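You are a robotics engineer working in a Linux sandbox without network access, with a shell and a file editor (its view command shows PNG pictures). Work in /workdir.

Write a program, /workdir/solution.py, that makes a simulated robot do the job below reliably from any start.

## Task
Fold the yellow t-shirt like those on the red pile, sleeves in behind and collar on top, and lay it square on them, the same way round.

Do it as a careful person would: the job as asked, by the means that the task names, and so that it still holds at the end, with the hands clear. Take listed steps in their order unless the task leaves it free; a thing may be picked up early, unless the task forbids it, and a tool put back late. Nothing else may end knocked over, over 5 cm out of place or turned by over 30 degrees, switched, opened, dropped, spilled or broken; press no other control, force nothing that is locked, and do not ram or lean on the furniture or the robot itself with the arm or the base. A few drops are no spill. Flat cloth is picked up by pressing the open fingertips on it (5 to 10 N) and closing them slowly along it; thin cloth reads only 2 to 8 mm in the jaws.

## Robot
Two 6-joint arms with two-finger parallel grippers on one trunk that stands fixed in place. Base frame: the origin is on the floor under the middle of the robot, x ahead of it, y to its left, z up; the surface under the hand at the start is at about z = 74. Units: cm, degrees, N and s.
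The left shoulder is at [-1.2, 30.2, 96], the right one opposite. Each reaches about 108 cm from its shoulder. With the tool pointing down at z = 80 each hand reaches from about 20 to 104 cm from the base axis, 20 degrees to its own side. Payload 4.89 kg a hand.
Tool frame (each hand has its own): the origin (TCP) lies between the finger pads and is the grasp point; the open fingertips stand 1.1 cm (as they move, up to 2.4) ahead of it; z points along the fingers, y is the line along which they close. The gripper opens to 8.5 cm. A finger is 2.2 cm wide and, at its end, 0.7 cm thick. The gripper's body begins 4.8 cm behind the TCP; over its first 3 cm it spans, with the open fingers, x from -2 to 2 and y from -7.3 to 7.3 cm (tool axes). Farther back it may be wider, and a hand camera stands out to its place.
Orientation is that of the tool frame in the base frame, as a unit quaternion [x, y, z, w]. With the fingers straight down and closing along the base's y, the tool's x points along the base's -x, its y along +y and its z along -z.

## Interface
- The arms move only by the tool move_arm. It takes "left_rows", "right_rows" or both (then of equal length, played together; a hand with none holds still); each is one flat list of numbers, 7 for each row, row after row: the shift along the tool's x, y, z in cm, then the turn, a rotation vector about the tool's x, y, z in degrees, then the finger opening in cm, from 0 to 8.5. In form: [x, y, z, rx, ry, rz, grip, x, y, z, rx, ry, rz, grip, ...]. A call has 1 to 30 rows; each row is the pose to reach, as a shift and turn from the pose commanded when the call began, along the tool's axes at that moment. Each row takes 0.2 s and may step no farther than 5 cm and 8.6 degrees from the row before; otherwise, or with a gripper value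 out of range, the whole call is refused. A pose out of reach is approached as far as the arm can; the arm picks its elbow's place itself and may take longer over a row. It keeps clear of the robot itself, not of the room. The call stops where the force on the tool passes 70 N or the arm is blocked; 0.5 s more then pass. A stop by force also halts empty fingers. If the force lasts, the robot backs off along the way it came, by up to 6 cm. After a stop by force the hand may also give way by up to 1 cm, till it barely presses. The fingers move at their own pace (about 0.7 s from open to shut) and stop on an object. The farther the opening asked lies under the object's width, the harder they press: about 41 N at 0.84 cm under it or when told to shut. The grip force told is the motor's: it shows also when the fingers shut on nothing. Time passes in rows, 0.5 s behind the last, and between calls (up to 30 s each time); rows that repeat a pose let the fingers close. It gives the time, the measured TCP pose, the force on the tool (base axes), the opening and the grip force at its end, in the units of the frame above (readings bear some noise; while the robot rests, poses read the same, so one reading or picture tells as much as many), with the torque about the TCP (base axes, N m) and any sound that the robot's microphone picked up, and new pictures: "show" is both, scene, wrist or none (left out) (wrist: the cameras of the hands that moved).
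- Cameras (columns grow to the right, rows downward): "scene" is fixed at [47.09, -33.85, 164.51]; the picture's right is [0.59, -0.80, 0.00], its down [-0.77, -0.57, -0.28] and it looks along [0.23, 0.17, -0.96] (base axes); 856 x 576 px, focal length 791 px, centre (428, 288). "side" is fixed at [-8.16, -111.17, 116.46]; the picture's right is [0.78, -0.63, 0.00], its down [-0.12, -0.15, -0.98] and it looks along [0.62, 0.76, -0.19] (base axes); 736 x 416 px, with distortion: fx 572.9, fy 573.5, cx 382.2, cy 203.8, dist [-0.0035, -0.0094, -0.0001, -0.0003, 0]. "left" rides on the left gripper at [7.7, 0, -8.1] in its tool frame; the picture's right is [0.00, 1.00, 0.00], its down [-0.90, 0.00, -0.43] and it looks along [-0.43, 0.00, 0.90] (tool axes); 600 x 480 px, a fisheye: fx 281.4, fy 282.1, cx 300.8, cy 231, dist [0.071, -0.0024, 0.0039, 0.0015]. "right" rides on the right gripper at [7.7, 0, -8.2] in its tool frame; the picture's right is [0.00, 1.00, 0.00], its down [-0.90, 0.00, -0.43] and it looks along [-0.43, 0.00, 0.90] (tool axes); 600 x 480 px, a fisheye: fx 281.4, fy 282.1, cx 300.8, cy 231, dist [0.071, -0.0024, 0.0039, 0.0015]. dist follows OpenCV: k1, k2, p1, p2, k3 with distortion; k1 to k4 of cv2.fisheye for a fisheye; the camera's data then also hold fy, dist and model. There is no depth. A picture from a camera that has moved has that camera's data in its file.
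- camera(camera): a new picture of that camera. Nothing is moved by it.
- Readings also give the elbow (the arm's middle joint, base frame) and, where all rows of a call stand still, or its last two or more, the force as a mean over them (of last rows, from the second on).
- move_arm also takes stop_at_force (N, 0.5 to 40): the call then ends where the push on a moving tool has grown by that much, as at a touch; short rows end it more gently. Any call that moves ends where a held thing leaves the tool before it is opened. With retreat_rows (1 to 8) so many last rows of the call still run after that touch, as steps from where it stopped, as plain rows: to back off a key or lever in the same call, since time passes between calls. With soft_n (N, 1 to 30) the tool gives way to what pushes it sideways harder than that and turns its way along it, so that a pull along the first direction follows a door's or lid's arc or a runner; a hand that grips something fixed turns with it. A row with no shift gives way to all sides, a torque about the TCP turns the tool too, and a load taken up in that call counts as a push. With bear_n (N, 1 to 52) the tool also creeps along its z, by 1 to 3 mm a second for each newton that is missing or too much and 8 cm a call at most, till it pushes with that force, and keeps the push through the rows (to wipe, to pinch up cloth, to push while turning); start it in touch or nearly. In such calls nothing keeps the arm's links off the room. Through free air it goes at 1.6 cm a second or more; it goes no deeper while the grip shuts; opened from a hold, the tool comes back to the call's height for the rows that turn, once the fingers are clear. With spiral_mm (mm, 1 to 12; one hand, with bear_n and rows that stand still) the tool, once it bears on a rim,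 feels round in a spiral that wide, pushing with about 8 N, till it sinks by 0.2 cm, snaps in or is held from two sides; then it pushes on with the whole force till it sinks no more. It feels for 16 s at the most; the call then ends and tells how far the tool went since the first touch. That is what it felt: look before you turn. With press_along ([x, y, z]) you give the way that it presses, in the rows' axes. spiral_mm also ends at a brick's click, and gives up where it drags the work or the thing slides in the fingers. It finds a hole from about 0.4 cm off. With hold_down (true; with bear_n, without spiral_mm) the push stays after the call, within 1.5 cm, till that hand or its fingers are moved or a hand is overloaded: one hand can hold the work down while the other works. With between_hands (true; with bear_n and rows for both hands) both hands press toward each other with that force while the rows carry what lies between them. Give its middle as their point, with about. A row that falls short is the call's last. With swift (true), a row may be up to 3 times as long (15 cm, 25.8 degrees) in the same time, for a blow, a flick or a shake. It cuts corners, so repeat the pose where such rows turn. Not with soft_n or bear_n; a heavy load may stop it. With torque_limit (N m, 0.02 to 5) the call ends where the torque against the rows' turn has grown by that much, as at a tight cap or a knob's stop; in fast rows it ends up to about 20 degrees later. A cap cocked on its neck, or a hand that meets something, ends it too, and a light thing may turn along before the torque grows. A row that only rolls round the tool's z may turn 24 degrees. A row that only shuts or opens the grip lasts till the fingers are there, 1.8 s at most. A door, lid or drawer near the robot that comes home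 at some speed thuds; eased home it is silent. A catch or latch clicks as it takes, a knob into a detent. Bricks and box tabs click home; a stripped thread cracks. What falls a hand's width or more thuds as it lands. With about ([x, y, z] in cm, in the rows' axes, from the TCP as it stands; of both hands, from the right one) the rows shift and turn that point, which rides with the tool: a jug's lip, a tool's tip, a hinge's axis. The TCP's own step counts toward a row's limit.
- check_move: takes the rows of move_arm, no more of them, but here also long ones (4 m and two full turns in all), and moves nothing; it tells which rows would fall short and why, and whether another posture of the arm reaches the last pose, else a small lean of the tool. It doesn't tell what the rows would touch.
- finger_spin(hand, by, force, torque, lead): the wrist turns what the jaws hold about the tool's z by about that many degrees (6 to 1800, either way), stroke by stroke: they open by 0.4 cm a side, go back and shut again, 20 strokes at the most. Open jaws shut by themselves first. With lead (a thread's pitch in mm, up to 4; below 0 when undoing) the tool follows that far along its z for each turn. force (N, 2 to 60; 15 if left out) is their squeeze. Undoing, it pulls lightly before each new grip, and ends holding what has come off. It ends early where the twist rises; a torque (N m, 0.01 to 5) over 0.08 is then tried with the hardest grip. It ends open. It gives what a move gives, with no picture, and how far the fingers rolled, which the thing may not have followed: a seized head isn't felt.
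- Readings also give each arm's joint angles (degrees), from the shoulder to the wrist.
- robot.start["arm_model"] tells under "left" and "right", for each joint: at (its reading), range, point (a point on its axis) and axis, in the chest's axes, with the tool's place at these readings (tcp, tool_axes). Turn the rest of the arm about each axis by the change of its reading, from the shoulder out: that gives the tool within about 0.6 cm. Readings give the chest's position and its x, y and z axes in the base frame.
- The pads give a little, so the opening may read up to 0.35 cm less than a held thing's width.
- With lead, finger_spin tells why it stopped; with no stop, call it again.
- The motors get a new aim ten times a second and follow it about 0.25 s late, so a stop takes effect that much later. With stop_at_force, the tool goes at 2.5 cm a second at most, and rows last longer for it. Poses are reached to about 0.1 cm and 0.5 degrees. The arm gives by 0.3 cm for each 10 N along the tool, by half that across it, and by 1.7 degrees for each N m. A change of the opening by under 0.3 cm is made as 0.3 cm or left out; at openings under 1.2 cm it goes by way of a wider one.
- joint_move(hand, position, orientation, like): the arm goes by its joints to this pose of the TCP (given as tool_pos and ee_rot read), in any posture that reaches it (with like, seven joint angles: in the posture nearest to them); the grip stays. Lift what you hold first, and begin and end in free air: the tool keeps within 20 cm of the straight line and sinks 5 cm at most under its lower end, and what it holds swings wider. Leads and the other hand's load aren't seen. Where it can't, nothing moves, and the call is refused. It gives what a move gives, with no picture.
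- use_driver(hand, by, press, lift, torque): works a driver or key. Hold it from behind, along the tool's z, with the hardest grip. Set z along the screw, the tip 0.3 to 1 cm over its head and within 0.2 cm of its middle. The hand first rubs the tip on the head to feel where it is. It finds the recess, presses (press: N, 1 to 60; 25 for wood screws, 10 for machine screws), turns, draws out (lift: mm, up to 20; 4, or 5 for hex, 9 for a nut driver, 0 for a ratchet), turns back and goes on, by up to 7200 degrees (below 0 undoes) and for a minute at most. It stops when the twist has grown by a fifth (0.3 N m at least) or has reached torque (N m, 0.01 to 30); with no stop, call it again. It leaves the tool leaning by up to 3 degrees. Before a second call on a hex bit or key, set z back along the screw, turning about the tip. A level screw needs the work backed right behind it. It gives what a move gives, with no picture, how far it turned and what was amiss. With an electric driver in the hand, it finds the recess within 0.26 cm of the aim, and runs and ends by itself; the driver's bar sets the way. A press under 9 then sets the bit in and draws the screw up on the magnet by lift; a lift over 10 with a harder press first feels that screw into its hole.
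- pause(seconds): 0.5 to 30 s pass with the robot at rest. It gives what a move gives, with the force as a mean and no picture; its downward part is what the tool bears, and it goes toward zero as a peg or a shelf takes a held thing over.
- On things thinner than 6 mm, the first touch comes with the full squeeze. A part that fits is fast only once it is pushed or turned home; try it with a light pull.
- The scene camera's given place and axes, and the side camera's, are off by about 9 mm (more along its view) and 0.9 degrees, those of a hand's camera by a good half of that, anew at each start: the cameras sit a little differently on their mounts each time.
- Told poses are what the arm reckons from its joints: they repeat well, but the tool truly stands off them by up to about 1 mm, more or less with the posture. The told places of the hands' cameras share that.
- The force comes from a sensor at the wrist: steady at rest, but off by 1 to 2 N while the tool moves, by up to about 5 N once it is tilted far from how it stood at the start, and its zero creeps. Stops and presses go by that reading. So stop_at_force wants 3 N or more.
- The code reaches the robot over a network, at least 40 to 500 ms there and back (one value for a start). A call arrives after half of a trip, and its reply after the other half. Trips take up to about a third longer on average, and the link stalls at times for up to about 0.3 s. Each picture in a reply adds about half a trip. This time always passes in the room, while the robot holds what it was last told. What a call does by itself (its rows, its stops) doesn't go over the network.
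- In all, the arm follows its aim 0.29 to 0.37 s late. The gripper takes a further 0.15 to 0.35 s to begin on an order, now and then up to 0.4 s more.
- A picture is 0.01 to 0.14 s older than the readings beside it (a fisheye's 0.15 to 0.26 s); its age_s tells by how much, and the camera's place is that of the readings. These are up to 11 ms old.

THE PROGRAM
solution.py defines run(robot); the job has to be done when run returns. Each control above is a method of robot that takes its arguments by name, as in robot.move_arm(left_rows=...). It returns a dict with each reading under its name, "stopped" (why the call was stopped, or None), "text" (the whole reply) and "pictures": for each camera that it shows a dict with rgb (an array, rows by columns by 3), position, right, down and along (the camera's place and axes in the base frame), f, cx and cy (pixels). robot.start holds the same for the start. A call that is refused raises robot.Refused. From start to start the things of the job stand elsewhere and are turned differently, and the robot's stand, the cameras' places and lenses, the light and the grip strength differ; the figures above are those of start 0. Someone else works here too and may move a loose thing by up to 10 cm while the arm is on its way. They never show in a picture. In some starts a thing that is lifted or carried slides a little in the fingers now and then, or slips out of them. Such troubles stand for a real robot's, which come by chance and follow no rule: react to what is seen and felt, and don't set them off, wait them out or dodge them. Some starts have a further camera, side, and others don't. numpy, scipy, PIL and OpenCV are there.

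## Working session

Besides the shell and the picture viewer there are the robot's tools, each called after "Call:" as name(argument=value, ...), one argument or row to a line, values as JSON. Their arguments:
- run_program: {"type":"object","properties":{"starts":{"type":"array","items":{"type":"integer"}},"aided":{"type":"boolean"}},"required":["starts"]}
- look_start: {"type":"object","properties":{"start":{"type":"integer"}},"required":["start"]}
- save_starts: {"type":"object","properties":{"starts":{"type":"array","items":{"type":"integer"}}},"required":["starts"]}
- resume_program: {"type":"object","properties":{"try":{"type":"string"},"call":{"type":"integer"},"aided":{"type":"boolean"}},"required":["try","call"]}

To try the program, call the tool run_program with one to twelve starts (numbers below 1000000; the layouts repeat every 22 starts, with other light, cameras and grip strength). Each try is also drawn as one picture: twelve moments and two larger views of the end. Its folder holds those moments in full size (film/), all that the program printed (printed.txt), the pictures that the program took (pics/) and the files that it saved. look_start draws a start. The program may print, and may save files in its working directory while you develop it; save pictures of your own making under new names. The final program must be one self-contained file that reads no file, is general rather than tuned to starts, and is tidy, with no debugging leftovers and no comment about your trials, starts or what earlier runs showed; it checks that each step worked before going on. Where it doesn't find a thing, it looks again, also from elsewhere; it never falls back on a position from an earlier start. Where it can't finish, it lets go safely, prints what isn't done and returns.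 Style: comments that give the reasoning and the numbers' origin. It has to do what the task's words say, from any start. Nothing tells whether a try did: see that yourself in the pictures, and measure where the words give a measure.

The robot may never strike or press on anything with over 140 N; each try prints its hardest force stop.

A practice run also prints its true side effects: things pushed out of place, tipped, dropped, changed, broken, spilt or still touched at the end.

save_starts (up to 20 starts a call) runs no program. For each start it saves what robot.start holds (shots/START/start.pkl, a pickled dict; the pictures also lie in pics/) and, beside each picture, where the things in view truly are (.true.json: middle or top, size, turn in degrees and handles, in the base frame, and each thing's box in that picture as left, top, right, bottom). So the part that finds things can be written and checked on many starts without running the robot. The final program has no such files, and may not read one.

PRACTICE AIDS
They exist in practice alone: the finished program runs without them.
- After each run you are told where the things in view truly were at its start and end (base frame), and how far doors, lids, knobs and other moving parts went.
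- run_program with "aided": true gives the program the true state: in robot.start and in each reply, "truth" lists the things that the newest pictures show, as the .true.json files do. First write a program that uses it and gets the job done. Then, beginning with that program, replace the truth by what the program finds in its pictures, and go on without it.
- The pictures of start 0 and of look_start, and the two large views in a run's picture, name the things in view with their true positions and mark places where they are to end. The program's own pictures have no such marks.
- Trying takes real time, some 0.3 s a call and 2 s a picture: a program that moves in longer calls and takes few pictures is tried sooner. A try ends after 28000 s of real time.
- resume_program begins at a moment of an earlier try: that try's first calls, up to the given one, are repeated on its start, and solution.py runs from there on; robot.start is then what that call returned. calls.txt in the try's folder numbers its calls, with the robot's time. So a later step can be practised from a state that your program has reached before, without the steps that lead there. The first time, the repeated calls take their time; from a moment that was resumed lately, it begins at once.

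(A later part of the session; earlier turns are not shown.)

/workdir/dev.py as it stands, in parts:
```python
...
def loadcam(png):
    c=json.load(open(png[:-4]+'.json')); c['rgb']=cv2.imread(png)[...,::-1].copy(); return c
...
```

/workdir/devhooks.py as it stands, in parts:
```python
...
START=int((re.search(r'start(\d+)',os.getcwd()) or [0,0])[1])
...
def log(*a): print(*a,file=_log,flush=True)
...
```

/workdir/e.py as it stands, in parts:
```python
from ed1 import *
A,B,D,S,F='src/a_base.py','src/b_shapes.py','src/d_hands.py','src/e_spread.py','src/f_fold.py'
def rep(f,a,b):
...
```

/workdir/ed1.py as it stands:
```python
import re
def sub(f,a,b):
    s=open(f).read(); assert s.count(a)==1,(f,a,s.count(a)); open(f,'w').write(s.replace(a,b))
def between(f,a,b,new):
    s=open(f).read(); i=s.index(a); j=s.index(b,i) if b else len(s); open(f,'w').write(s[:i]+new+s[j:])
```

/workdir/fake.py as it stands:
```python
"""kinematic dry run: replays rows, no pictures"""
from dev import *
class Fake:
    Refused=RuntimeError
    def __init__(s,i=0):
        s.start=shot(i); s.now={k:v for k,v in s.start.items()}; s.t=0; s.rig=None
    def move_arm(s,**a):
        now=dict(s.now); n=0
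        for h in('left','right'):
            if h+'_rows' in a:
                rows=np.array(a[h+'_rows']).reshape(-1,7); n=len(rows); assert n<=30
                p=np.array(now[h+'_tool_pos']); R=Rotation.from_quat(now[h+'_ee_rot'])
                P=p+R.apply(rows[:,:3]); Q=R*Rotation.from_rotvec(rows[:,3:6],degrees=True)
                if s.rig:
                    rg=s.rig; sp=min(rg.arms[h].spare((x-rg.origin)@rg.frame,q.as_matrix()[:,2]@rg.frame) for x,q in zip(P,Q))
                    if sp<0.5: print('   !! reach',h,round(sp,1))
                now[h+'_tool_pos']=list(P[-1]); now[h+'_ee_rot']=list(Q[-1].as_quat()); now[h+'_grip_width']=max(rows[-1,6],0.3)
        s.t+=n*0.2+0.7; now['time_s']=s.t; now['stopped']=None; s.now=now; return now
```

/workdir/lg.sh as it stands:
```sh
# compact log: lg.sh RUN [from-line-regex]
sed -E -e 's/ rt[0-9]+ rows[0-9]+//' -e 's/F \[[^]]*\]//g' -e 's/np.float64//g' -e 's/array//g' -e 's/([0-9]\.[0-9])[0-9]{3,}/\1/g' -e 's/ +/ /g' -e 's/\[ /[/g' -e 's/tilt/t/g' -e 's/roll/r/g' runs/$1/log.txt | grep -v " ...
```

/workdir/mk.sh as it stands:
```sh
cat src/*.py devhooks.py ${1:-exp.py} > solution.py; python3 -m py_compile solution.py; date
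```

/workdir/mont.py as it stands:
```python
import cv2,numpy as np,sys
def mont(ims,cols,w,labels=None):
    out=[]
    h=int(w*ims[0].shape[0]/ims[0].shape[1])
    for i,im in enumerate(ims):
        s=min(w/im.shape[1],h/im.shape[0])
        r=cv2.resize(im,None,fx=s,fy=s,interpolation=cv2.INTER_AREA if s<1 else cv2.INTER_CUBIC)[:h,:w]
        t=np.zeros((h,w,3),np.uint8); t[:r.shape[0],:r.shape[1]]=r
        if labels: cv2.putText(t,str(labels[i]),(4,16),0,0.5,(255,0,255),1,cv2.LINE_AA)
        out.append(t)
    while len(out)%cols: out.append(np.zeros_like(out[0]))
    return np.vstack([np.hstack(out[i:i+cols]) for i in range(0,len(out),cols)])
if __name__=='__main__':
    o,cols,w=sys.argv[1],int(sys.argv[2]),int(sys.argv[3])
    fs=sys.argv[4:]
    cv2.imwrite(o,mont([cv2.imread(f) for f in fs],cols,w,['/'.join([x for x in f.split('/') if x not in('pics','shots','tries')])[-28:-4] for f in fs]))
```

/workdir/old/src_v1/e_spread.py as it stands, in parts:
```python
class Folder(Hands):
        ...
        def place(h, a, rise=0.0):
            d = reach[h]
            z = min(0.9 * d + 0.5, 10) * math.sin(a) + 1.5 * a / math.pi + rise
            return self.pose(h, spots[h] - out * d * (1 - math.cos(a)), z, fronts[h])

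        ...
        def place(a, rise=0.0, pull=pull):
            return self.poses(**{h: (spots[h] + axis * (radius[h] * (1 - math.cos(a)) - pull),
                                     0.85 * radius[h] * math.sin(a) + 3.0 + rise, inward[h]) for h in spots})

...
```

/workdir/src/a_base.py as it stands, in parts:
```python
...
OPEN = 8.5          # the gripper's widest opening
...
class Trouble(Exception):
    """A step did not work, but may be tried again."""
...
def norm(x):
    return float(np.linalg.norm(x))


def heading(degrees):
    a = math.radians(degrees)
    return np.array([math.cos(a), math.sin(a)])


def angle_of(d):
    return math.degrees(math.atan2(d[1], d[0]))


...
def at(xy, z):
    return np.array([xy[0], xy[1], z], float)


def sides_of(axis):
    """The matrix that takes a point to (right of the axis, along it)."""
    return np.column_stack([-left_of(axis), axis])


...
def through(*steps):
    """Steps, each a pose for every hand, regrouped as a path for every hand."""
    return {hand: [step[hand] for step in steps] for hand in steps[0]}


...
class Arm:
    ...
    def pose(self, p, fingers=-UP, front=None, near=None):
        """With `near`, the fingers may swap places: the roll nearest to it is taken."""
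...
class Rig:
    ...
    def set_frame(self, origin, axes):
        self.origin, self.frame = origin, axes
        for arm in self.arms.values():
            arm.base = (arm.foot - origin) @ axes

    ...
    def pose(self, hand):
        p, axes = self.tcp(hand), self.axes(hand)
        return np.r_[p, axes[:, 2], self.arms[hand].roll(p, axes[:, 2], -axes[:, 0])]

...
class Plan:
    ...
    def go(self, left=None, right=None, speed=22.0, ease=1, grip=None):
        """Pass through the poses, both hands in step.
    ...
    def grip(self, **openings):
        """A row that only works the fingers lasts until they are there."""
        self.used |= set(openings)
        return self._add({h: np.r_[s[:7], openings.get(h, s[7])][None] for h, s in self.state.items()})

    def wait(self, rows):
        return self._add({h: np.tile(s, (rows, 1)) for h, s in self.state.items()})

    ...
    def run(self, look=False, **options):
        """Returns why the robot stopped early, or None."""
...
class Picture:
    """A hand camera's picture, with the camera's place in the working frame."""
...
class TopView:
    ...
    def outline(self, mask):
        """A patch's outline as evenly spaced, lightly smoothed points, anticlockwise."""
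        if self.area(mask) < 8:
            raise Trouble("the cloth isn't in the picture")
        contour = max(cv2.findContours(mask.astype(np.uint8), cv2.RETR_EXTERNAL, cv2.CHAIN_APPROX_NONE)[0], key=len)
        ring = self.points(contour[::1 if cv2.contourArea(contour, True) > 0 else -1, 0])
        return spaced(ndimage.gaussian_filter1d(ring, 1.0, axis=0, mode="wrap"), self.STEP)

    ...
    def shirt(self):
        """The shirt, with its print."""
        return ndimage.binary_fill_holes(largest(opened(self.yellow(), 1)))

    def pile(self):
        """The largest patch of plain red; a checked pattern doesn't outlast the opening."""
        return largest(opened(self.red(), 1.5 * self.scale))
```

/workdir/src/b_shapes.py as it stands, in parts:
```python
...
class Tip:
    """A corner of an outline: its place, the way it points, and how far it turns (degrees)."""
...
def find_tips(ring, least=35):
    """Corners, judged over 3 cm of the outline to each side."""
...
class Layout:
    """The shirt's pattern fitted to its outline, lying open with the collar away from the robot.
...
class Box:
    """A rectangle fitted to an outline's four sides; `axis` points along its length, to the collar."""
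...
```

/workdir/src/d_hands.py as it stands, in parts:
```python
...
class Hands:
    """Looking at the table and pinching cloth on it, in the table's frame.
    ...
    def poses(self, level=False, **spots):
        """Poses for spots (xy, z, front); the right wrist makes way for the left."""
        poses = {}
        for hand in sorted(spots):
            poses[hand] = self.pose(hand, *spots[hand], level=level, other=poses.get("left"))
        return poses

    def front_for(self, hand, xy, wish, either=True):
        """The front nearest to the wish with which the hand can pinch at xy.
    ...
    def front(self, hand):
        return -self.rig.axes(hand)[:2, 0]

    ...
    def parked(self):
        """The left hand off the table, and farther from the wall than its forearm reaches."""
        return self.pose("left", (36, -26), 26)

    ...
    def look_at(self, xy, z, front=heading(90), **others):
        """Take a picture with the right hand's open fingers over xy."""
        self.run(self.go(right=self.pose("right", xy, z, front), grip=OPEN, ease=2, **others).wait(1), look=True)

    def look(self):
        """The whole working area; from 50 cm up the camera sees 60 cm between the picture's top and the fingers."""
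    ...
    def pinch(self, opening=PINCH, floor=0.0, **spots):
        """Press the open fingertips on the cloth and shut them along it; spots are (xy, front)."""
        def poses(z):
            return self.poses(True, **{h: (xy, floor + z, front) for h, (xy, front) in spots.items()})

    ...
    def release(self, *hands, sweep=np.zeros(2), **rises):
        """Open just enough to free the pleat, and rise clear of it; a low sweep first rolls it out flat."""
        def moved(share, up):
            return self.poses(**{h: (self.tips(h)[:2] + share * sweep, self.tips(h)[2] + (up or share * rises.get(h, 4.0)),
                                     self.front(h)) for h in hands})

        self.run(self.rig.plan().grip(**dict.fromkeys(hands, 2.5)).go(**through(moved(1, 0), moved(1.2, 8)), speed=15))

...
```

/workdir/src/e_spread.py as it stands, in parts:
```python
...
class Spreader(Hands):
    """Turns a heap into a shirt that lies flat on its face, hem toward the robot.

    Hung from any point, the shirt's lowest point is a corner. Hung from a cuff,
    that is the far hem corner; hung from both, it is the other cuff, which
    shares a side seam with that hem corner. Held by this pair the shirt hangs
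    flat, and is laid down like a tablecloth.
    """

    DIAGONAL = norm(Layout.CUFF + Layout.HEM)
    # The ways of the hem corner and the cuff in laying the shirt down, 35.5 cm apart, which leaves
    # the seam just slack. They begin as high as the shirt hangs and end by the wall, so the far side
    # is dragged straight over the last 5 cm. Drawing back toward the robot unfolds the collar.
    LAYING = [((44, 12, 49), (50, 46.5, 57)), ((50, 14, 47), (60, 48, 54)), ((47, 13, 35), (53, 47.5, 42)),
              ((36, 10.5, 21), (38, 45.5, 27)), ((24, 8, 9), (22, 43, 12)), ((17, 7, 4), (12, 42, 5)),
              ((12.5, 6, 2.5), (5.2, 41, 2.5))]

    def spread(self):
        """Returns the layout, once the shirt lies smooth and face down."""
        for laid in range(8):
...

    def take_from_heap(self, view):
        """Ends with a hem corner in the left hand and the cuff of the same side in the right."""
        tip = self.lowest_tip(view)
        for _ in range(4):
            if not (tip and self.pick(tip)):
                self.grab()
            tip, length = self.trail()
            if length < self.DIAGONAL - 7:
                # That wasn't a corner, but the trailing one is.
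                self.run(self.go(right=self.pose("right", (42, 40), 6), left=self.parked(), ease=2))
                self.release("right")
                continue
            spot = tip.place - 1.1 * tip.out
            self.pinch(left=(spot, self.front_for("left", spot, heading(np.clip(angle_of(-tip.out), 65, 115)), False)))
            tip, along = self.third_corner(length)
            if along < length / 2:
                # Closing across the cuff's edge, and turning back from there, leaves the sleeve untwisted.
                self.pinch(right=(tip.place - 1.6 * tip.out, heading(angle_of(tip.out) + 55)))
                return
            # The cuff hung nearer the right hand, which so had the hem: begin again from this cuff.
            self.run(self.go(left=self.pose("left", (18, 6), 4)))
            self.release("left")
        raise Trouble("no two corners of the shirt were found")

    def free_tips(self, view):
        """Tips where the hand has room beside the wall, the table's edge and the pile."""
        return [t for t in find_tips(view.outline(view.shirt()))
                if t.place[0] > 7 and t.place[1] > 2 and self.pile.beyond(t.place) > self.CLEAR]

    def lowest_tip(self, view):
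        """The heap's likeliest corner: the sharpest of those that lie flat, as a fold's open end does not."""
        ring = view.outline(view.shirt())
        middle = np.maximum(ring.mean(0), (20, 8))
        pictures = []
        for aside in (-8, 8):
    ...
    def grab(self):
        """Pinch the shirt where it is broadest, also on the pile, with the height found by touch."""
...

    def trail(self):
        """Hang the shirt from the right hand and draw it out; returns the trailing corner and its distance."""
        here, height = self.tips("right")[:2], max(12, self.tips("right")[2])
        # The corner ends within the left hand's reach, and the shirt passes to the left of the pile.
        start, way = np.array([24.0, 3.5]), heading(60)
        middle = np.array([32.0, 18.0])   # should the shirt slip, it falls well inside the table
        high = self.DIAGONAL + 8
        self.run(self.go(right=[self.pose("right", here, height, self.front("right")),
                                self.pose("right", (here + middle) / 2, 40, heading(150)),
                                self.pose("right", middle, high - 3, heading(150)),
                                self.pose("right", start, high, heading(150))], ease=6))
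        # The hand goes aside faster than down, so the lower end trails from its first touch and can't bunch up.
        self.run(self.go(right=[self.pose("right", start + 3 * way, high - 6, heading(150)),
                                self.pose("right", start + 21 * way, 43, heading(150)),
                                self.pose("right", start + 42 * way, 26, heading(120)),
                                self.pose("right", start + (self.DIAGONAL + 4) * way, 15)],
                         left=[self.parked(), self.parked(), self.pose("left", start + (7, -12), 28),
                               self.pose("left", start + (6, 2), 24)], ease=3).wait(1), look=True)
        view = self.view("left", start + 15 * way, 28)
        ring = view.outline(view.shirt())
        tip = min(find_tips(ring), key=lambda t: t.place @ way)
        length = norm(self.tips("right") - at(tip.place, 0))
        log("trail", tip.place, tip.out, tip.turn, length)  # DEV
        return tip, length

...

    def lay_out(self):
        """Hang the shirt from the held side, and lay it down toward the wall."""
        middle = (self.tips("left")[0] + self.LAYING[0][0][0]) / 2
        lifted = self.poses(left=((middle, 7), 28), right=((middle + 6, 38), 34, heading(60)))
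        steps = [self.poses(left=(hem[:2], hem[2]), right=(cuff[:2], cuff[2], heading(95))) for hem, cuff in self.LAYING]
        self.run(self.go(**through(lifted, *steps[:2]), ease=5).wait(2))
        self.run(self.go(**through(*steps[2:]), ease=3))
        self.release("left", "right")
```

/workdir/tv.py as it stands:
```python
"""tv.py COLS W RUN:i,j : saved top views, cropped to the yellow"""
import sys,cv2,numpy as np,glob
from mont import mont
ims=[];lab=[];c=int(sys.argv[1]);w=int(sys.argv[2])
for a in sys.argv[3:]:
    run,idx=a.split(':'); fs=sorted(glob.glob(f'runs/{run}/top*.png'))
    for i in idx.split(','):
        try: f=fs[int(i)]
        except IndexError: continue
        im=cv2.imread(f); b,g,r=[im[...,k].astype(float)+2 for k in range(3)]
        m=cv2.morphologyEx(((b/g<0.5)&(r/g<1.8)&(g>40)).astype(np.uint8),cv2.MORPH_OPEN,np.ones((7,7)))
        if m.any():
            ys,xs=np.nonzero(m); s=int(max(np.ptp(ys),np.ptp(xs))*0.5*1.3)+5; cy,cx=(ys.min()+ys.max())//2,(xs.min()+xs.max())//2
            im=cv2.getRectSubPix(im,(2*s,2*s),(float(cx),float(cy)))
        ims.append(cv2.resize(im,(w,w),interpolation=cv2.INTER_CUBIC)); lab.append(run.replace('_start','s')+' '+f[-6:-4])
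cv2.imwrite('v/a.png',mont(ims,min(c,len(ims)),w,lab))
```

```bash
cd /workdir; sh lg.sh 047_start67 200 | grep -v SHORT
```

```text
t198.1 l [29.8 -48.1 33.9] t0 r-15 w8.47 r [34.2 14.4 21.8] t0 r45 w0.79 
t205.0 l [29.8 -48.1 33.9] t0 r-15 w8.47 r [76.5 31.6 24.7] t0 r-76 w0.79 
follow [397.8 371.9] [0.2 0. ]
t209.2 l [29.8 -48.1 33.9] t0 r-15 w8.47 r [79.2 10.8 5.5] t10 r-64 w0.79 
t212.2 l [29.8 -48.1 33.9] t0 r-15 w8.47 r [80.4 0.7 15.7] t12 r-65 w3.00 
t215.9 l [29.8 -48.1 33.9] t0 r-15 w8.47 r [78.3 23.7 29.8] t0 r9 w8.52 
final [-1.6 -1.2 0.2 2. ] -2.7 2.3 4.3 3.0
verdict the shirt is on the pile, but not neat, for its size and its corners and creases and a hidden front and its collar
t219.0 l [29.8 -48. 41.8] t0 r-14 w2.52 r [78.3 23.6 37.8] t0 r9 w2.56 
t222.5 l [36. -25.9 26.1] t0 r-2 w8.52 r [35. 26.2 49.9] t0 r-34 w8.52 
follow [99.4 75.8] [-0.8 0.2]
layout [87.4 -15.7] 97.4 4.4 {-1: (24.1), 1: (22.2)} {-1: (11.1), 1: (10.4)} True 491.52
t226.3 l [36. -26. 26.1] t0 r-2 w8.52 r [75.8 20.6 32.6] t0 r7 w8.52 
t228.5 l [36. -26. 26.1] t0 r-2 w8.52 r [91.9 20.5 32.7] t0 r27 w8.52 
t233.0 l [36. -26. 26.] t0 r-2 w8.52 r [34.9 26. 49.8] t0 r-34 w8.52 
follow [98.9 75.5] [-0.8 0.2]
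t236.9 l [36. -26. 26.] t0 r-2 w8.52 r [78.9 21.8 33.8] t0 r10 w8.52 
t239.8 l [36. -26. 26.] t0 r-2 w8.52 r [78.5 16.9 8.8] t0 r11 w0.00 
t242.8 l [36. -26. 26.] t0 r-2 w8.52 r [78.4 16.9 5.5] t0 r11 w0.00 stopped in row 12 (right hand): the force on the tool changed by as much as was asked; the commanded pose now lies on the row's line
t244.3 l [36. -26. 26.] t0 r-2 w8.52 r [78.4 16.7 15.7] t0 r11 w0.00 
t252.1 l [36. -26. 26.] t0 r-2 w8.52 r [78.3 16.9 5.4] t0 r11 w0.68 
t254.8 l [36. -26. 26.] t0 r-2 w8.52 r [78.4 16.9 39.7] t0 r11 w0.48 
t261.0 l [36. -26. 26.] t0 r-2 w8.52 r [24. 3.7 63.2] t15 r6 w0.43 
t266.5 l [30. 5.4 24.1] t5 r-5 w8.52 r [53.5 54.4 15.1] t0 r-12 w0.43 
trail [44.7 32. ] [0.3 -0.9] 111.1 28.4
t269.4 l [36. -25.9 25.9] t0 r-2 w8.52 r [41.9 40.1 6.1] t0 r-23 w0.43 
t271.8 l [36. -25.9 25.9] t0 r-2 w8.52 r [41.9 40.1 14. ] t0 r-23 w2.56 
t273.8 l [36. -26. 26.] t0 r-2 w8.52 r [44.6 32. 16. ] t0 r-6 w8.52 
t281.8 l [36. -26. 26.] t0 r-2 w8.52 r [49.7 28.5 0.2] t0 r-3 w0.48 
t287.7 l [36. -25.9 26. ] t0 r-2 w8.52 r [24.1 3.7 62.7] t14 r6 w0.40 
t293.2 l [30. 5.4 24.1] t5 r-5 w8.52 r [53.5 54.4 15.1] t0 r-12 w0.40 
trail [34.8 24.9] [0.1 -1. ] 69.6 38.0
t296.1 l [36. -26. 25.9] t0 r-1 w8.52 r [42. 40.1 6. ] t0 r-23 w0.40 
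t298.4 l [36. -26. 25.9] t0 r-2 w8.52 r [42. 40. 13.9] t0 r-23 w2.48 
t300.4 l [36. -26. 25.9] t0 r-2 w8.52 r [34.9 24.9 16. ] t0 r-31 w8.52 
t305.3 l [36. -26. 26.] t0 r-2 w8.52 r [33.3 25.7 0.2] t0 r-31 w0.36 
t311.4 l [36. -26. 25.9] t0 r-2 w8.52 r [23.9 3.6 62.6] t14 r6 w0.36 
t316.9 l [29.9 5.4 24.2] t6 r-5 w8.52 r [53.5 54.4 15. ] t0 r-12 w0.36 
trail [32.1 19.5] [-0.3 -1. ] 79.3 43.6
t319.8 l [36. -26. 26.] t0 r-2 w8.52 r [42. 40. 5.9] t0 r-24 w0.36 
t322.1 l [36. -26. 26.] t0 r-2 w8.52 r [42. 40. 13.9] t0 r-23 w2.48 
t324.6 l [36. -26. 26.] t0 r-2 w8.52 r [32.1 19.5 16. ] t0 r-57 w8.52 
t332.6 l [36. -26. 26.] t0 r-2 w8.52 r [31.3 20.4 0.2] t0 r-58 w0.43 
t339.1 l [36. -26. 26.] t0 r-2 w8.52 r [24.3 3.9 62.7] t14 r6 w0.40 
t344.6 l [29.9 5.5 23.9] t5 r-5 w8.52 r [53.4 54.6 15. ] t0 r-12 w0.36 
trail [25.2 23.1] [-0.6 -0.8] 65.1 44.8
t347.5 l [35.9 -26. 25.9] t0 r-2 w8.52 r [42. 39.9 6. ] t0 r-23 w0.36 
t349.8 l [35.9 -26. 25.9] t0 r-2 w8.52 r [42. 39.9 14. ] t0 r-23 w2.48 
TROUBLE no two corners of the shirt were found 
t352.7 l [35.9 -26. 33.9] t0 r-2 w2.52 r [42. 39.9 22. ] t0 r-24 w2.48 
t355.6 l [36. -26. 26.] t0 r-2 w8.52 r [35.1 26. 50. ] t0 r-34 w8.52 
follow [476.4 449.8] [0.2 0. ]
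layout [32.9 9.7] 68.8 5.9 {-1: (12.1), 1: (23.2)} {-1: (13.3), 1: (7.7)} False 561.44
t358.3 l [36. -26. 26.] t0 r-2 w8.52 r [30.5 41.6 39.6] t11 r-30 w8.52 
t360.5 l [36. -26. 26.] t0 r-2 w8.52 r [46.6 41.6 39.4] t0 r-19 w8.52 
tips [(([22.8, 22.4, -1. ]), 81), (([42.4, 54.8, 1.9]), 68), (([54.5, 48.6, 1.1]), 53), (([54. , 42.6, -0.2]), 50)]
t363.9 l [36. -26. 26.] t0 r-2 w8.52 r [22.9 22.4 15.9] t0 r-72 w8.52 
t372.0 l [36. -26. 26.] t0 r-2 w8.52 r [24.3 23.9 0.2] t0 r-71 w0.40 
t378.9 l [36. -26. 26.] t0 r-2 w8.52 r [23.8 4. 62.7] t14 r6 w0.40 
t384.4 l [29.9 5.5 24.2] t6 r-5 w8.52 r [53.5 54.5 15. ] t0 r-12 w0.36 
trail [27.4 19.2] [-0.5 -0.9] 39.4 46.3
t387.4 l [36.1 -26. 25.9] t0 r-1 w8.52 r [41.9 40. 6. ] t0 r-24 w0.36 
t389.6 l [36.1 -25.9 25.9] t0 r-1 w8.52 r [41.9 40. 14. ] t0 r-24 w2.48 
t392.1 l [36.1 -26. 26. ] t0 r-2 w8.52 r [27.4 19.2 16.1] t0 r-70 w8.52 
t395.9 l [36. -26.1 26.1] t0 r-2 w8.52 r [30.4 19.5 0.2] t0 r-68 w0.24 
t402.7 l [36. -26. 26.1] t0 r-2 w8.52 r [23.7 3.6 62.5] t14 r6 w0.20 
t408.2 l [30. 5.5 24. ] t5 r-5 w8.52 r [53.2 54.5 15. ] t0 r-12 w0.20 
trail [28.4 22.6] [-0.7 -0.7] 73.9 43.0
t411.1 l [35.9 -26.1 26.1] t0 r-2 w8.52 r [41.9 40.1 6.1] t0 r-23 w0.20 
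t413.4 l [35.9 -26. 26.1] t0 r-2 w8.52 r [41.9 40. 14.1] t0 r-24 w2.48 
t416.1 l [36. -26. 26.] t0 r-2 w8.52 r [28.5 22.6 16. ] t0 r-88 w8.52 
t424.1 l [36. -26. 26.] t0 r-2 w8.52 r [28.1 23.2 0.3] t0 r-87 w0.43 
t432.1 l [36. -26. 26.] t0 r-2 w8.52 r [24. 3.5 63.1] t15 r5 w0.36 
t437.6 l [30.2 5.5 24.1] t5 r-5 w8.52 r [53.2 54.6 15.1] t0 r-12 w0.36 
trail [31.4 26.3] [-0.4 -0.9] 58.7 38.8
t440.7 l [36. -26. 25.9] t0 r-2 w8.52 r [42. 40.1 6. ] t0 r-23 w0.36 
t443.0 l [36. -26. 25.8] t0 r-2 w8.52 r [41.9 40.1 14. ] t0 r-23 w2.48 
t445.1 l [36. -26. 26.] t0 r-2 w8.52 r [31.4 26.3 15.9] t0 r-62 w8.52 
t453.3 l [36. -26. 26.] t0 r-2 w8.52 r [29.9 27. 0.3] t0 r-63 w0.43 
t460.0 l [35.9 -26. 26. ] t0 r-2 w8.52 r [24.4 3.8 62.7] t14 r6 w0.29 
t465.5 l [30.1 5.5 24.2] t6 r-5 w8.52 r [53.4 54.6 15.1] t0 r-12 w0.29 
trail [31.4 21.8] [-0.8 -0.6] 70.9 42.2
t468.8 l [36. -26. 26.] t0 r-2 w8.52 r [42. 40.1 6. ] t0 r-23 w0.29 
t471.2 l [36. -26. 25.9] t0 r-2 w8.52 r [42. 40. 14.] t0 r-23 w2.48 
TROUBLE no two corners of the shirt were found 
t474.1 l [36. -26. 34.] t0 r-2 w2.48 r [41.9 40. 22. ] t0 r-24 w2.48 
t477.0 l [35.9 -26. 26. ] t0 r-2 w8.52 r [35. 25.9 49.9] t0 r-33 w8.52 
follow [476.2 449.6] [0.2 0. ]
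layout [13. 23.1] 36.9 6.9 {-1: (23.5), 1: (14.5)} {-1: (5.0), 1: (12.0)} False 436.88
t479.6 l [35.9 -26. 26. ] t0 r-2 w8.52 r [32.7 40.2 40.2] t8 r-29 w8.52 
t481.8 l [35.9 -26. 26. ] t0 r-2 w8.52 r [48.7 40.2 40. ] t0 r-18 w8.52 
tips [(([30.9, 21.4, 0.2]), 72), (([53.6, 45.6, 1.9]), 69), (([46. , 32.8, 0.9]), 59), (([44.8, 53.1, 1.1]), 59), (([51.2, 49.4, 3.3]), 48)]
t485.2 l [36. -26. 26.] t0 r-2 w8.52 r [30.8 21.4 16.1] t0 r-82 w8.52 
t493.4 l [36. -26.1 26. ] t0 r-2 w8.52 r [31.3 22.2 0.1] t0 r-81 w0.40 
t501.4 l [36. -26. 26.] t0 r-2 w8.52 r [24. 3.5 63.1] t15 r6 w0.29 
t506.9 l [29.9 5.5 24.1] t5 r-5 w8.52 r [53.6 54.4 15. ] t0 r-12 w0.29 
trail [22.5 24.4] [-1. -0.1] 51.4 45.6
t509.9 l [35.8 -26. 25.9] t0 r-2 w8.52 r [41.9 40. 6. ] t0 r-23 w0.29 
t512.3 l [35.8 -26. 25.9] t0 r-2 w8.52 r [42. 40. 14.] t0 r-23 w2.48 
t516.2 l [36.1 -26. 26. ] t0 r-2 w8.52 r [18.5 23.9 16. ] t0 r50 w8.52 
t520.1 l [36.1 -26. 26. ] t0 r-2 w8.52 r [22.2 25. 0.3] t0 r52 w0.36 
t525.8 l [36. -26. 26.] t0 r-2 w8.52 r [24.1 4. 62.7] t14 r6 w0.36 
t531.3 l [30.1 5.5 24.2] t6 r-5 w8.52 r [53.5 54.2 14.8] t0 r-12 w0.32 
trail [42.9 14.1] [0.1 -1. ] 75.7 44.0
t534.2 l [35.9 -26. 26.1] t0 r-2 w8.52 r [41.9 40. 6. ] t0 r-23 w0.32 
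t536.5 l [35.9 -26. 26. ] t0 r-2 w8.52 r [41.9 40. 14. ] t0 r-23 w2.52 
t539.0 l [36. -26. 26.] t0 r-2 w8.52 r [42.8 14.1 16. ] t0 r-30 w8.52 
t547.1 l [36. -26. 26.] t0 r-2 w8.52 r [42.2 15. 0.2] t0 r-30 w0.40 
t553.0 l [36. -26. 26.] t0 r-2 w8.52 r [24.2 4. 62.8] t14 r6 w0.36 
t558.5 l [30. 5.5 23.9] t5 r-5 w8.52 r [53.5 54.5 15.1] t0 r-12 w0.36 
trail [24. 26.3] [-1. -0.2] 76.8 43.4
t561.5 l [36. -26. 26.] t0 r-2 w8.52 r [41.9 39.9 6.1] t0 r-24 w0.36 
t563.8 l [36. -26. 26.] t0 r-2 w8.52 r [41.9 40. 14.1] t0 r-24 w2.56 
t567.9 l [36. -26. 26.1] t0 r-2 w8.52 r [20.2 25.4 15.8] t0 r58 w8.52 
t576.0 l [36. -26. 26.1] t0 r-2 w8.52 r [23.9 26.6 0.2] t0 r61 w0.43 
t581.7 l [36. -26. 26.1] t0 r-2 w8.52 r [24.2 3.6 62.6] t14 r6 w0.40 
t587.2 l [29.9 5.4 24.1] t5 r-5 w8.52 r [53.6 54.5 15.2] t0 r-12 w0.40 
trail [27.9 12.5] [-0.5 -0.8] 89.9 51.5
t595.8 l [28.3 13.6 0.3] t12 r-32 w0.32 r [53.6 54.5 15.2] t0 r-12 w0.40 
t599.7 l [37. 1.2 42. ] t14 r0 w0.32 r [45.9 51. 42.2] t11 r-8 w0.40 
t604.2 l [15.9 1. 14.2] t9 r-13 w0.32 r [24.8 50.8 14.2] t11 r-21 w8.52 
t607.3 l [15.9 1. 14.2] t9 r-13 w0.32 r [44. 26. 34.] t0 r-27 w8.52 
third [37.7 12.2] [0.7 -0.7] 62.9 14.8
t613.1 l [15.9 0.9 14.2] t8 r-13 w0.32 r [36.5 13.5 0.2] t0 r-122 w0.29 
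t619.4 l [50. 13.9 47.9] t51 r16 w0.32 r [59.7 48.3 53.5] t14 r-3 w0.29 
t624.5 l [12.4 5.9 2.9] t15 r-12 w0.32 r [5.4 41. 2.9] t26 r-41 w0.29 
t627.0 l [12.4 5.9 11.2] t15 r-11 w2.52 r [5.4 41. 11.4] t26 r-47 w2.48 
```

```bash
cd /workdir && ls runs/047_start67/top*.png | wc -l; python3 tv.py 7 260 047_start67:$(seq -s, 4 38)
```

```text
34
```

View /workdir/v/a.png

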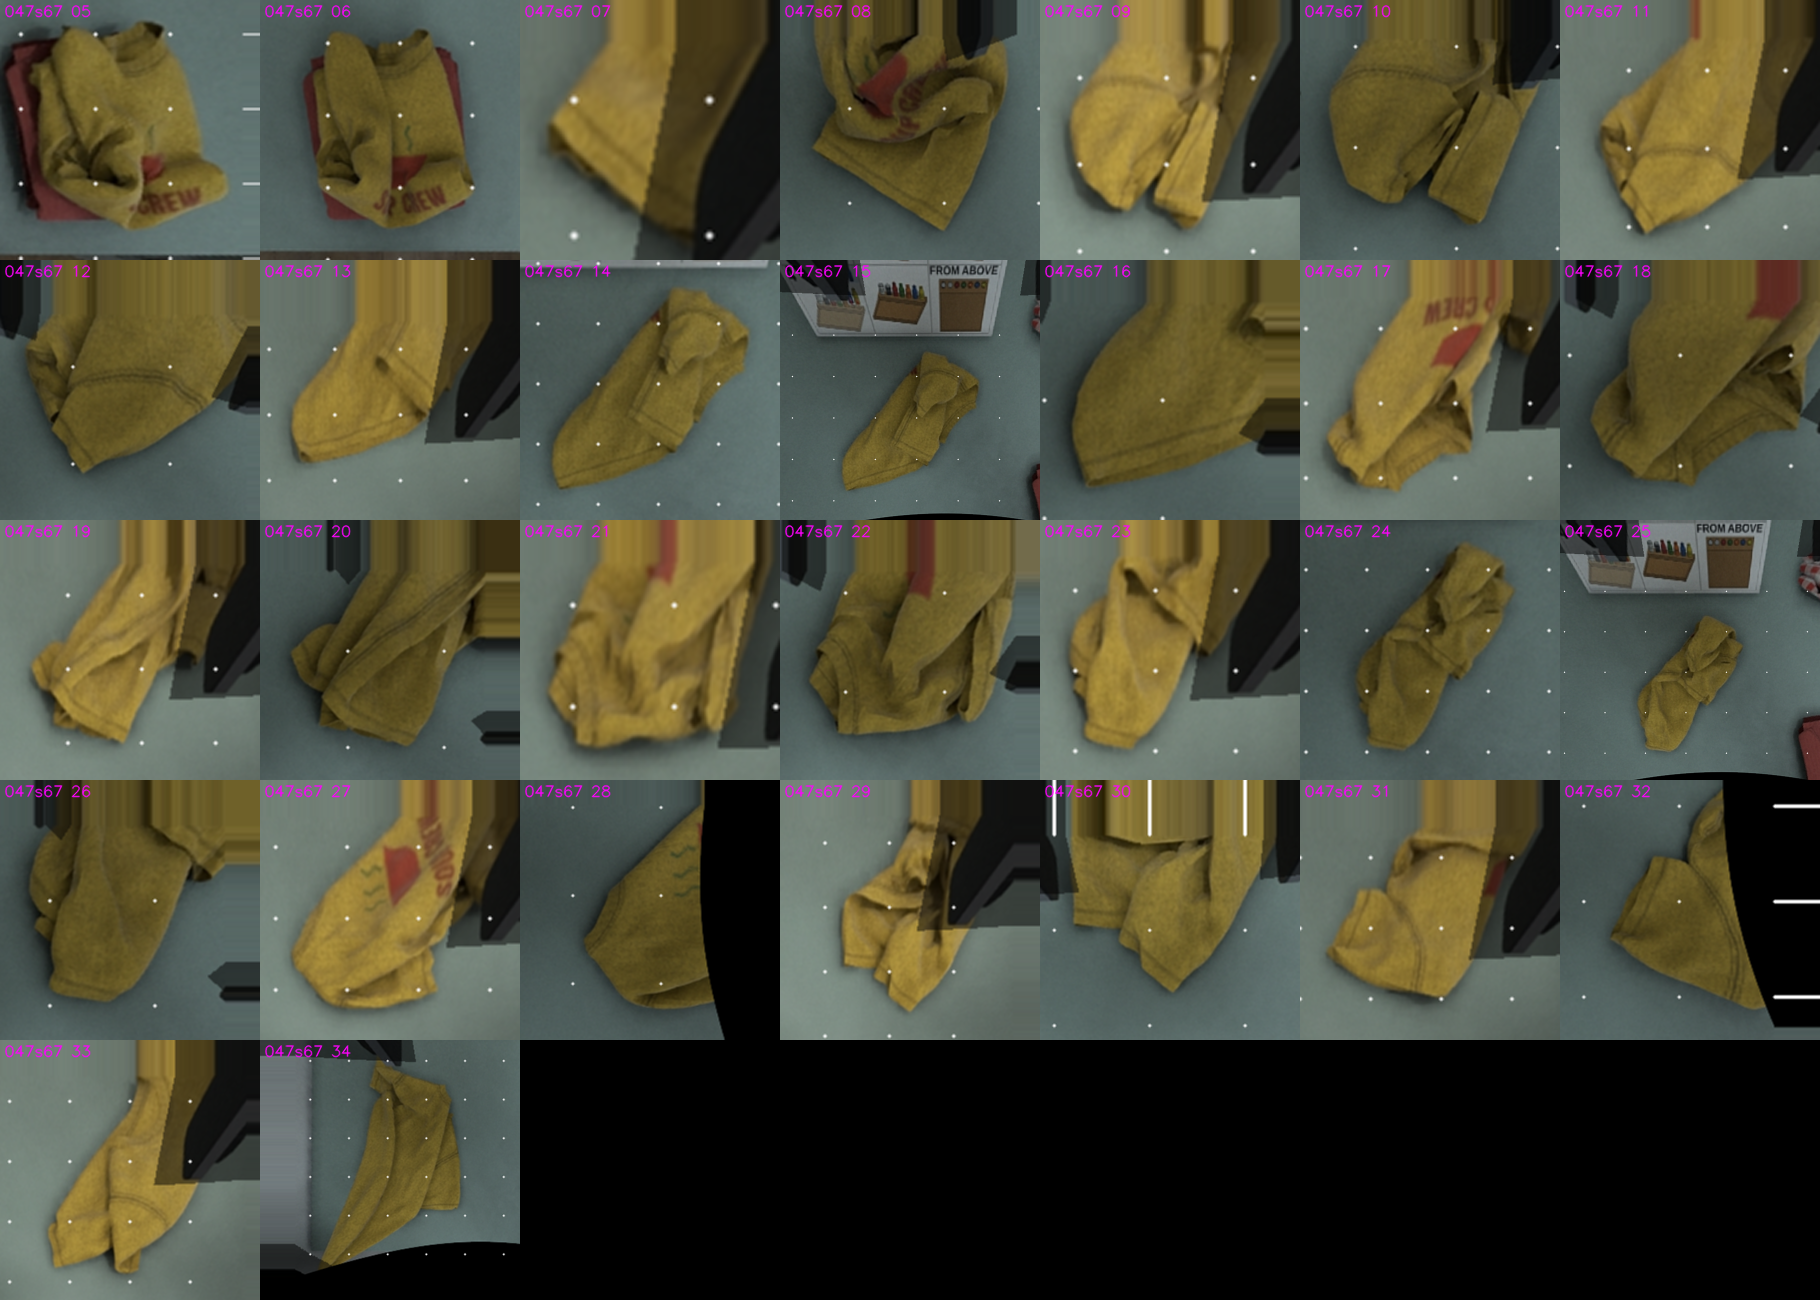

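```bash
cd /workdir && python3 - <<'E'
from ed1 import *
S='src/e_spread.py'
between(S,"    def take_from_heap(self","    def free_tips",'''    def take_from_heap(self, view):
        """Ends with a hem corner in the left hand and the cuff of the same side in the right."""
        tip = self.lowest_tip(view)
        for _ in range(5):
            if not (tip and self.pick(tip)):
                self.grab()
            tip, length = self.trail(self.DIAGONAL)
            if length > 36 and tip.place[1] > self.LEFT_REACH - 4:
                tip, length = self.trail(length + 1)
            if length < 36 or tip.place[1] > self.LEFT_REACH:
                # That hold was far from any corner, but the trailing end is one.
                self.run(self.go(right=self.pose("right", tip.place + 0.6 * length * heading(60), 6), left=self.parked(), ease=2))
                self.release("right")
                continue
            spot = tip.place - 1.1 * tip.out
            self.pinch(left=(spot, self.front_for("left", spot, heading(np.clip(angle_of(-tip.out), 65, 115)), False)))
            corners = self.third_corners(length)
            near = [corner for corner, along in corners if along < length / 2]
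            if length > self.DIAGONAL - 7:
                tip = corners[0][0]
                if tip in near:
                    # Closing across the cuff's edge, and turning back from there, leaves the sleeve untwisted.
                    self.pinch(right=(tip.place - 1.6 * tip.out, heading(angle_of(tip.out) + 55)))
                    return
                # The cuff hung nearer the right hand, which so had the hem: begin again from this cuff.
            else:
                # From a hem corner the whole shoulder hangs about equally low, and the collar may trail.
                # Then a cuff has hung under the left hand.
                tip = near[0] if near else corners[0][0]
            self.run(self.go(left=self.pose("left", self.tips("left")[:2] + (2, 3), 4)))
            self.release("left")
        raise Trouble("no two corners of the shirt were found")

''')
between(S,"    def trail(self","    def lay_out",'''    def trail(self, expected):
        """Hang the shirt from the right hand and draw it out; returns the trailing corner and its distance."""
        here, height = self.tips("right")[:2], max(12, self.tips("right")[2])
        # If it hangs as long as expected, the corner ends within the left hand's reach.
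        # The shirt passes to the left of the pile.
        start, way = np.array([24.0, 3.5]), heading(60)
        middle = np.array([32.0, 18.0])   # should the shirt slip, it falls well inside the table
        high = expected + 8
        self.run(self.go(right=[self.pose("right", here, height, self.front("right")),
                                self.pose("right", (here + middle) / 2, 40, heading(150)),
                                self.pose("right", middle, high - 3, heading(150)),
                                self.pose("right", start, high, heading(150))], left=self.parked(), ease=6))
        # The hand goes aside faster than down, so the lower end trails from its first touch and can't bunch up.
        self.run(self.go(right=[self.pose("right", start + 3 * way, high - 6, heading(150)),
                                self.pose("right", start + 0.385 * expected * way, 0.79 * expected, heading(150)),
                                self.pose("right", start + 0.77 * expected * way, 0.475 * expected, heading(120)),
                                self.pose("right", start + (expected + 4) * way, 15)],
                         left=[self.parked(), self.parked(), self.pose("left", start + (7, -12), 28),
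                               self.pose("left", start + (6, 2), 24)], ease=3).wait(1), look=True)
        view = self.view("left", start + 15 * way, 28)
        tip = min(find_tips(view.outline(view.shirt())), key=lambda t: t.place @ way)
        length = norm(self.tips("right") - at(tip.place, 0))
        log("trail", tip.place, tip.out, tip.turn, length)  # DEV
        return tip, length

    def third_corners(self, length):
        """Hang the shirt from both hands and lay it toward the wall; the right hand then lets go.

        Returns the trailing corners, the lowest first, and how far from the left hand's end each hung.
        """
        way = heading(80)

        def both(x, z):
            # A shorter hold leaves room on the table for a sleeve that sticks out past the left hand.
            left = np.array([x, np.clip(self.DIAGONAL - length, 1, 9)])
            return self.poses(left=(left, z), right=(left + (length - 1) * way, z, heading(100)))

        self.run(self.go(**through(both(34, 22), both(37, 42)), ease=4).wait(1))
        self.run(self.go(**through(both(31, 32), both(16, 14)), ease=3).grip(right=OPEN))
        self.look_at((44, 26), 34)
        view = self.view("right")
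        tips = find_tips(view.outline(view.shirt()))
        places = np.array([(tip.place - self.tips("left")[:2]) @ sides_of(way) for tip in tips])
        order = np.argsort(-places[:, 0])
        log("third", [(tips[i].place, round(tips[i].turn), places[i]) for i in order])  # DEV
        return [(tips[i], places[i, 1]) for i in order if places[i, 0] > 0.45 * places[order[0], 0]]

''')
sub(S,"    DIAGONAL = norm(Layout.CUFF + Layout.HEM)\n","    DIAGONAL = norm(Layout.CUFF + Layout.HEM)\n    LEFT_REACH = 21.0   # how far into the table the left hand can pinch, leaning by 30 degrees\n")
E
cat > exp.py <<'E'
_lt=Spreader.lowest_tip; _first=[1]
def _tip(self,view):
    if not _first: return _lt(self,view)
    _first.pop()
    if START%2==0: return None
    best=_lt(self,view); ft=self.free_tips
    self.free_tips=lambda v:[t for t in ft(v) if norm(t.place-best.place)>6]
    t=_lt(self,view); del self.free_tips
    return t
Spreader.lowest_tip=_tip
Hands.DEADLINE=520
E
sh mk.sh
cat > t16.py <<'E'
from fake import *
r=Fake(1); f=Folder(r); r.rig=f.rig
z=pickle.load(open('runs/042_start67/state.pkl','rb')); f.rig.set_frame(z['o'],z['f']); f.pile_top=z['top']
f.pile=Box.__new__(Box); f.pile.__dict__.update(z['pile'])
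R='042_start67'
cur={'left':30,'right':37}
f.rig.picture=lambda h: Picture(loadcam(f'runs/{R}/pics/{cur[h]:03d}_{h}.png'),z['o'],z['f'])
f.lowest_tip=lambda v:Tip(np.array([21,16.]),heading(180),90)
def pick(t): f.pinch(right=(t.place,heading(150))); return True
f.pick=pick
f.look(); f.take_from_heap(None)
print('short'); tr=f.trail; n=[0]
def trail(e):
    t,l=tr(e); n[0]+=1
    if n[0]==1: t.place=t.place+(0,12); return t,44
    if n[0]==2: return t,45
    if n[0]==3: t.place=t.place+(15,22); return t,28
    return t,l
f.trail=trail; f.release('left','right'); f.look(); f.take_from_heap(None)
E
python3 t16.py | cut -c1-200
```

```text
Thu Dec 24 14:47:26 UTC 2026
   3.1 [ 36.   -26.    26.    -0.    -0.    -1.    -2.31] [ 35.    26.    50.     0.     0.    -1.   -34.16]
follow [463.34 450.12] [ 0.5  -0.75]
   7.4 [ 36.   -26.    26.    -0.    -0.    -1.    -2.31] [21.   16.   -0.38  0.    0.   -1.   11.88]
   12.9 [ 36.   -26.    26.    -0.    -0.    -1.    -2.31] [24.    3.5  63.1  -0.24  0.1  -0.97  6.02]
   18.2 [30.    5.5  24.12  0.01  0.1  -0.99 -5.64] [ 53.41  54.44  15.    -0.     0.    -1.   -12.51]
trail [28.61  9.34] [-0.6 -0.8] 86.31665476609766 53.61085569716307
   21.3 [ 29.26  10.22  -0.27   0.04   0.09  -0.99 -31.37] [ 53.41  54.44  15.    -0.     0.    -1.   -12.51]
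   25.0 [37.    1.21 42.29  0.04  0.26 -0.97 -1.07] [46.14 53.02 42.28 -0.12  0.23 -0.97 -7.7 ]
   28.1 [ 16.     1.21  14.17  -0.14   0.06  -0.99 -13.57] [ 25.14  53.02  14.28  -0.16   0.2   -0.97 -20.45]
   31.0 [ 16.     1.21  14.17  -0.14   0.06  -0.99 -13.57] [ 44.    26.    34.    -0.     0.    -1.   -27.32]
third [(array([38.33, 11.94]), 74, array([20.12, 14.44])), (array([35.49, 36.02]), 52, array([13.15, 37.67])), (array([29.02, 11.2 ]), 42, array([11.09, 12.1 ])), (array([27.82, 50.55]), 156, array([ 
   35.5 [ 16.     1.21  14.17  -0.14   0.06  -0.99 -13.57] [  37.22   13.1    -0.38   -0.      0.     -1.   -120.94]
short
   37.2 [ 16.     1.21  22.34  -0.14   0.06  -0.99 -14.09] [  37.22   13.1     7.62   -0.      0.     -1.   -120.94]
   40.5 [ 36.   -26.    26.     0.    -0.    -1.    -2.31] [ 35.    26.    50.    -0.     0.    -1.   -34.16]
follow [463.34 450.12] [ 0.5  -0.75]
   44.8 [ 36.   -26.    26.     0.    -0.    -1.    -2.31] [21.   16.   -0.38 -0.    0.   -1.   11.88]
   50.3 [ 36.   -26.    26.     0.    -0.    -1.    -2.31] [24.    3.5  63.1  -0.24  0.1  -0.97  6.02]
   55.6 [30.    5.5  24.11  0.01  0.1  -0.99 -5.65] [ 53.41  54.44  15.    -0.    -0.    -1.   -12.51]
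trail [28.61  9.34] [-0.6 -0.8] 86.31665476609766 53.61020040690195
   63.2 [ 36.   -26.    26.     0.    -0.    -1.    -2.31] [24.    3.5  53.   -0.   -0.   -1.    5.28]
   67.9 [30.    5.5  24.11  0.01  0.1  -0.99 -5.65] [ 48.5   45.94  15.    -0.    -0.    -1.   -17.54]
trail [28.61  9.34] [-0.6 -0.8] 86.31665476609766 44.272098987718714
   71.0 [ 29.26  10.22  -0.26   0.04   0.09  -0.99 -31.37] [ 48.5   45.94  15.    -0.    -0.    -1.   -17.54]
   74.7 [37.    9.   42.55  0.07  0.5  -0.87  0.23] [44.64 52.33 42.28 -0.12  0.23 -0.97 -8.85]
   77.8 [ 16.     9.    14.23  -0.12   0.17  -0.98 -13.66] [ 23.64  52.33  14.34  -0.19   0.24  -0.95 -21.85]
   80.7 [ 16.     9.    14.23  -0.12   0.17  -0.98 -13.66] [ 44.    26.    34.    -0.     0.    -1.   -27.32]
third [(array([38.33, 11.94]), 74, array([21.48,  6.77])), (array([35.49, 36.02]), 52, array([14.5, 30. ])), (array([29.02, 11.2 ]), 42, array([12.44,  4.43])), (array([27.82, 50.55]), 156, array([ 4.
   82.0 [ 18.    12.     4.23  -0.12   0.17  -0.98 -12.04] [ 44.    26.    34.    -0.     0.    -1.   -27.32]
   83.7 [ 18.    12.    12.46  -0.12   0.17  -0.98 -13.24] [ 44.    26.    34.    -0.     0.    -1.   -27.32]
   87.6 [ 18.    12.    12.46  -0.12   0.17  -0.98 -13.24] [38.32 11.94 -0.38 -0.    0.   -1.   20.5 ]
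   95.2 [ 36.   -26.    26.    -0.     0.    -1.    -2.31] [24.    3.5  63.1  -0.24  0.1  -0.97  6.02]
   100.5 [30.    5.5  24.11  0.01  0.1  -0.99 -5.64] [ 53.41  54.44  15.    -0.     0.    -1.   -12.51]
trail [28.61  9.34] [-0.6 -0.8] 86.31665476609766 53.61078525184888
   103.0 [ 36.   -26.    26.    -0.     0.    -1.    -2.31] [ 52.01  45.89   6.    -0.     0.    -1.   -14.99]
   104.7 [ 36.   -26.    26.    -0.     0.    -1.    -2.31] [ 52.01  45.89  14.    -0.     0.    -1.   -14.99]
   108.6 [ 36.   -26.    26.    -0.     0.    -1.    -2.31] [43.61 31.34 -0.38 -0.    0.   -1.   34.49]
   114.1 [ 36.   -26.    26.    -0.     0.    -1.    -2.31] [24.    3.5  63.1  -0.24  0.1  -0.97  6.02]
   119.4 [30.    5.5  24.11  0.01  0.1  -0.99 -5.64] [ 53.41  54.44  15.     0.     0.    -1.   -12.51]
trail [28.61  9.34] [-0.6 -0.8] 86.31665476609766 53.61024974709059
   122.5 [ 29.26  10.22  -0.26   0.04   0.09  -0.99 -31.37] [ 53.41  54.44  15.     0.     0.    -1.   -12.51]
   126.2 [37.    1.21 42.28  0.04  0.26 -0.97 -1.07] [46.14 53.02 42.28 -0.12  0.23 -0.97 -7.7 ]
   129.3 [ 16.     1.21  14.17  -0.14   0.06  -0.99 -13.57] [ 25.14  53.02  14.28  -0.16   0.2   -0.97 -20.46]
   132.2 [ 16.     1.21  14.17  -0.14   0.06  -0.99 -13.57] [ 44.    26.    34.    -0.     0.    -1.   -27.32]
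third [(array([38.33, 11.94]), 74, array([20.12, 14.44])), (array([35.49, 36.02]), 52, array([13.15, 37.67])), (array([29.02, 11.2 ]), 42, array([11.09, 12.1 ])), (array([27.82, 50.55]), 156, array([ 
   136.7 [ 16.     1.21  14.17  -0.14   0.06  -0.99 -13.57] [  37.22   13.1    -0.38    0.     -0.     -1.   -120.94]
```

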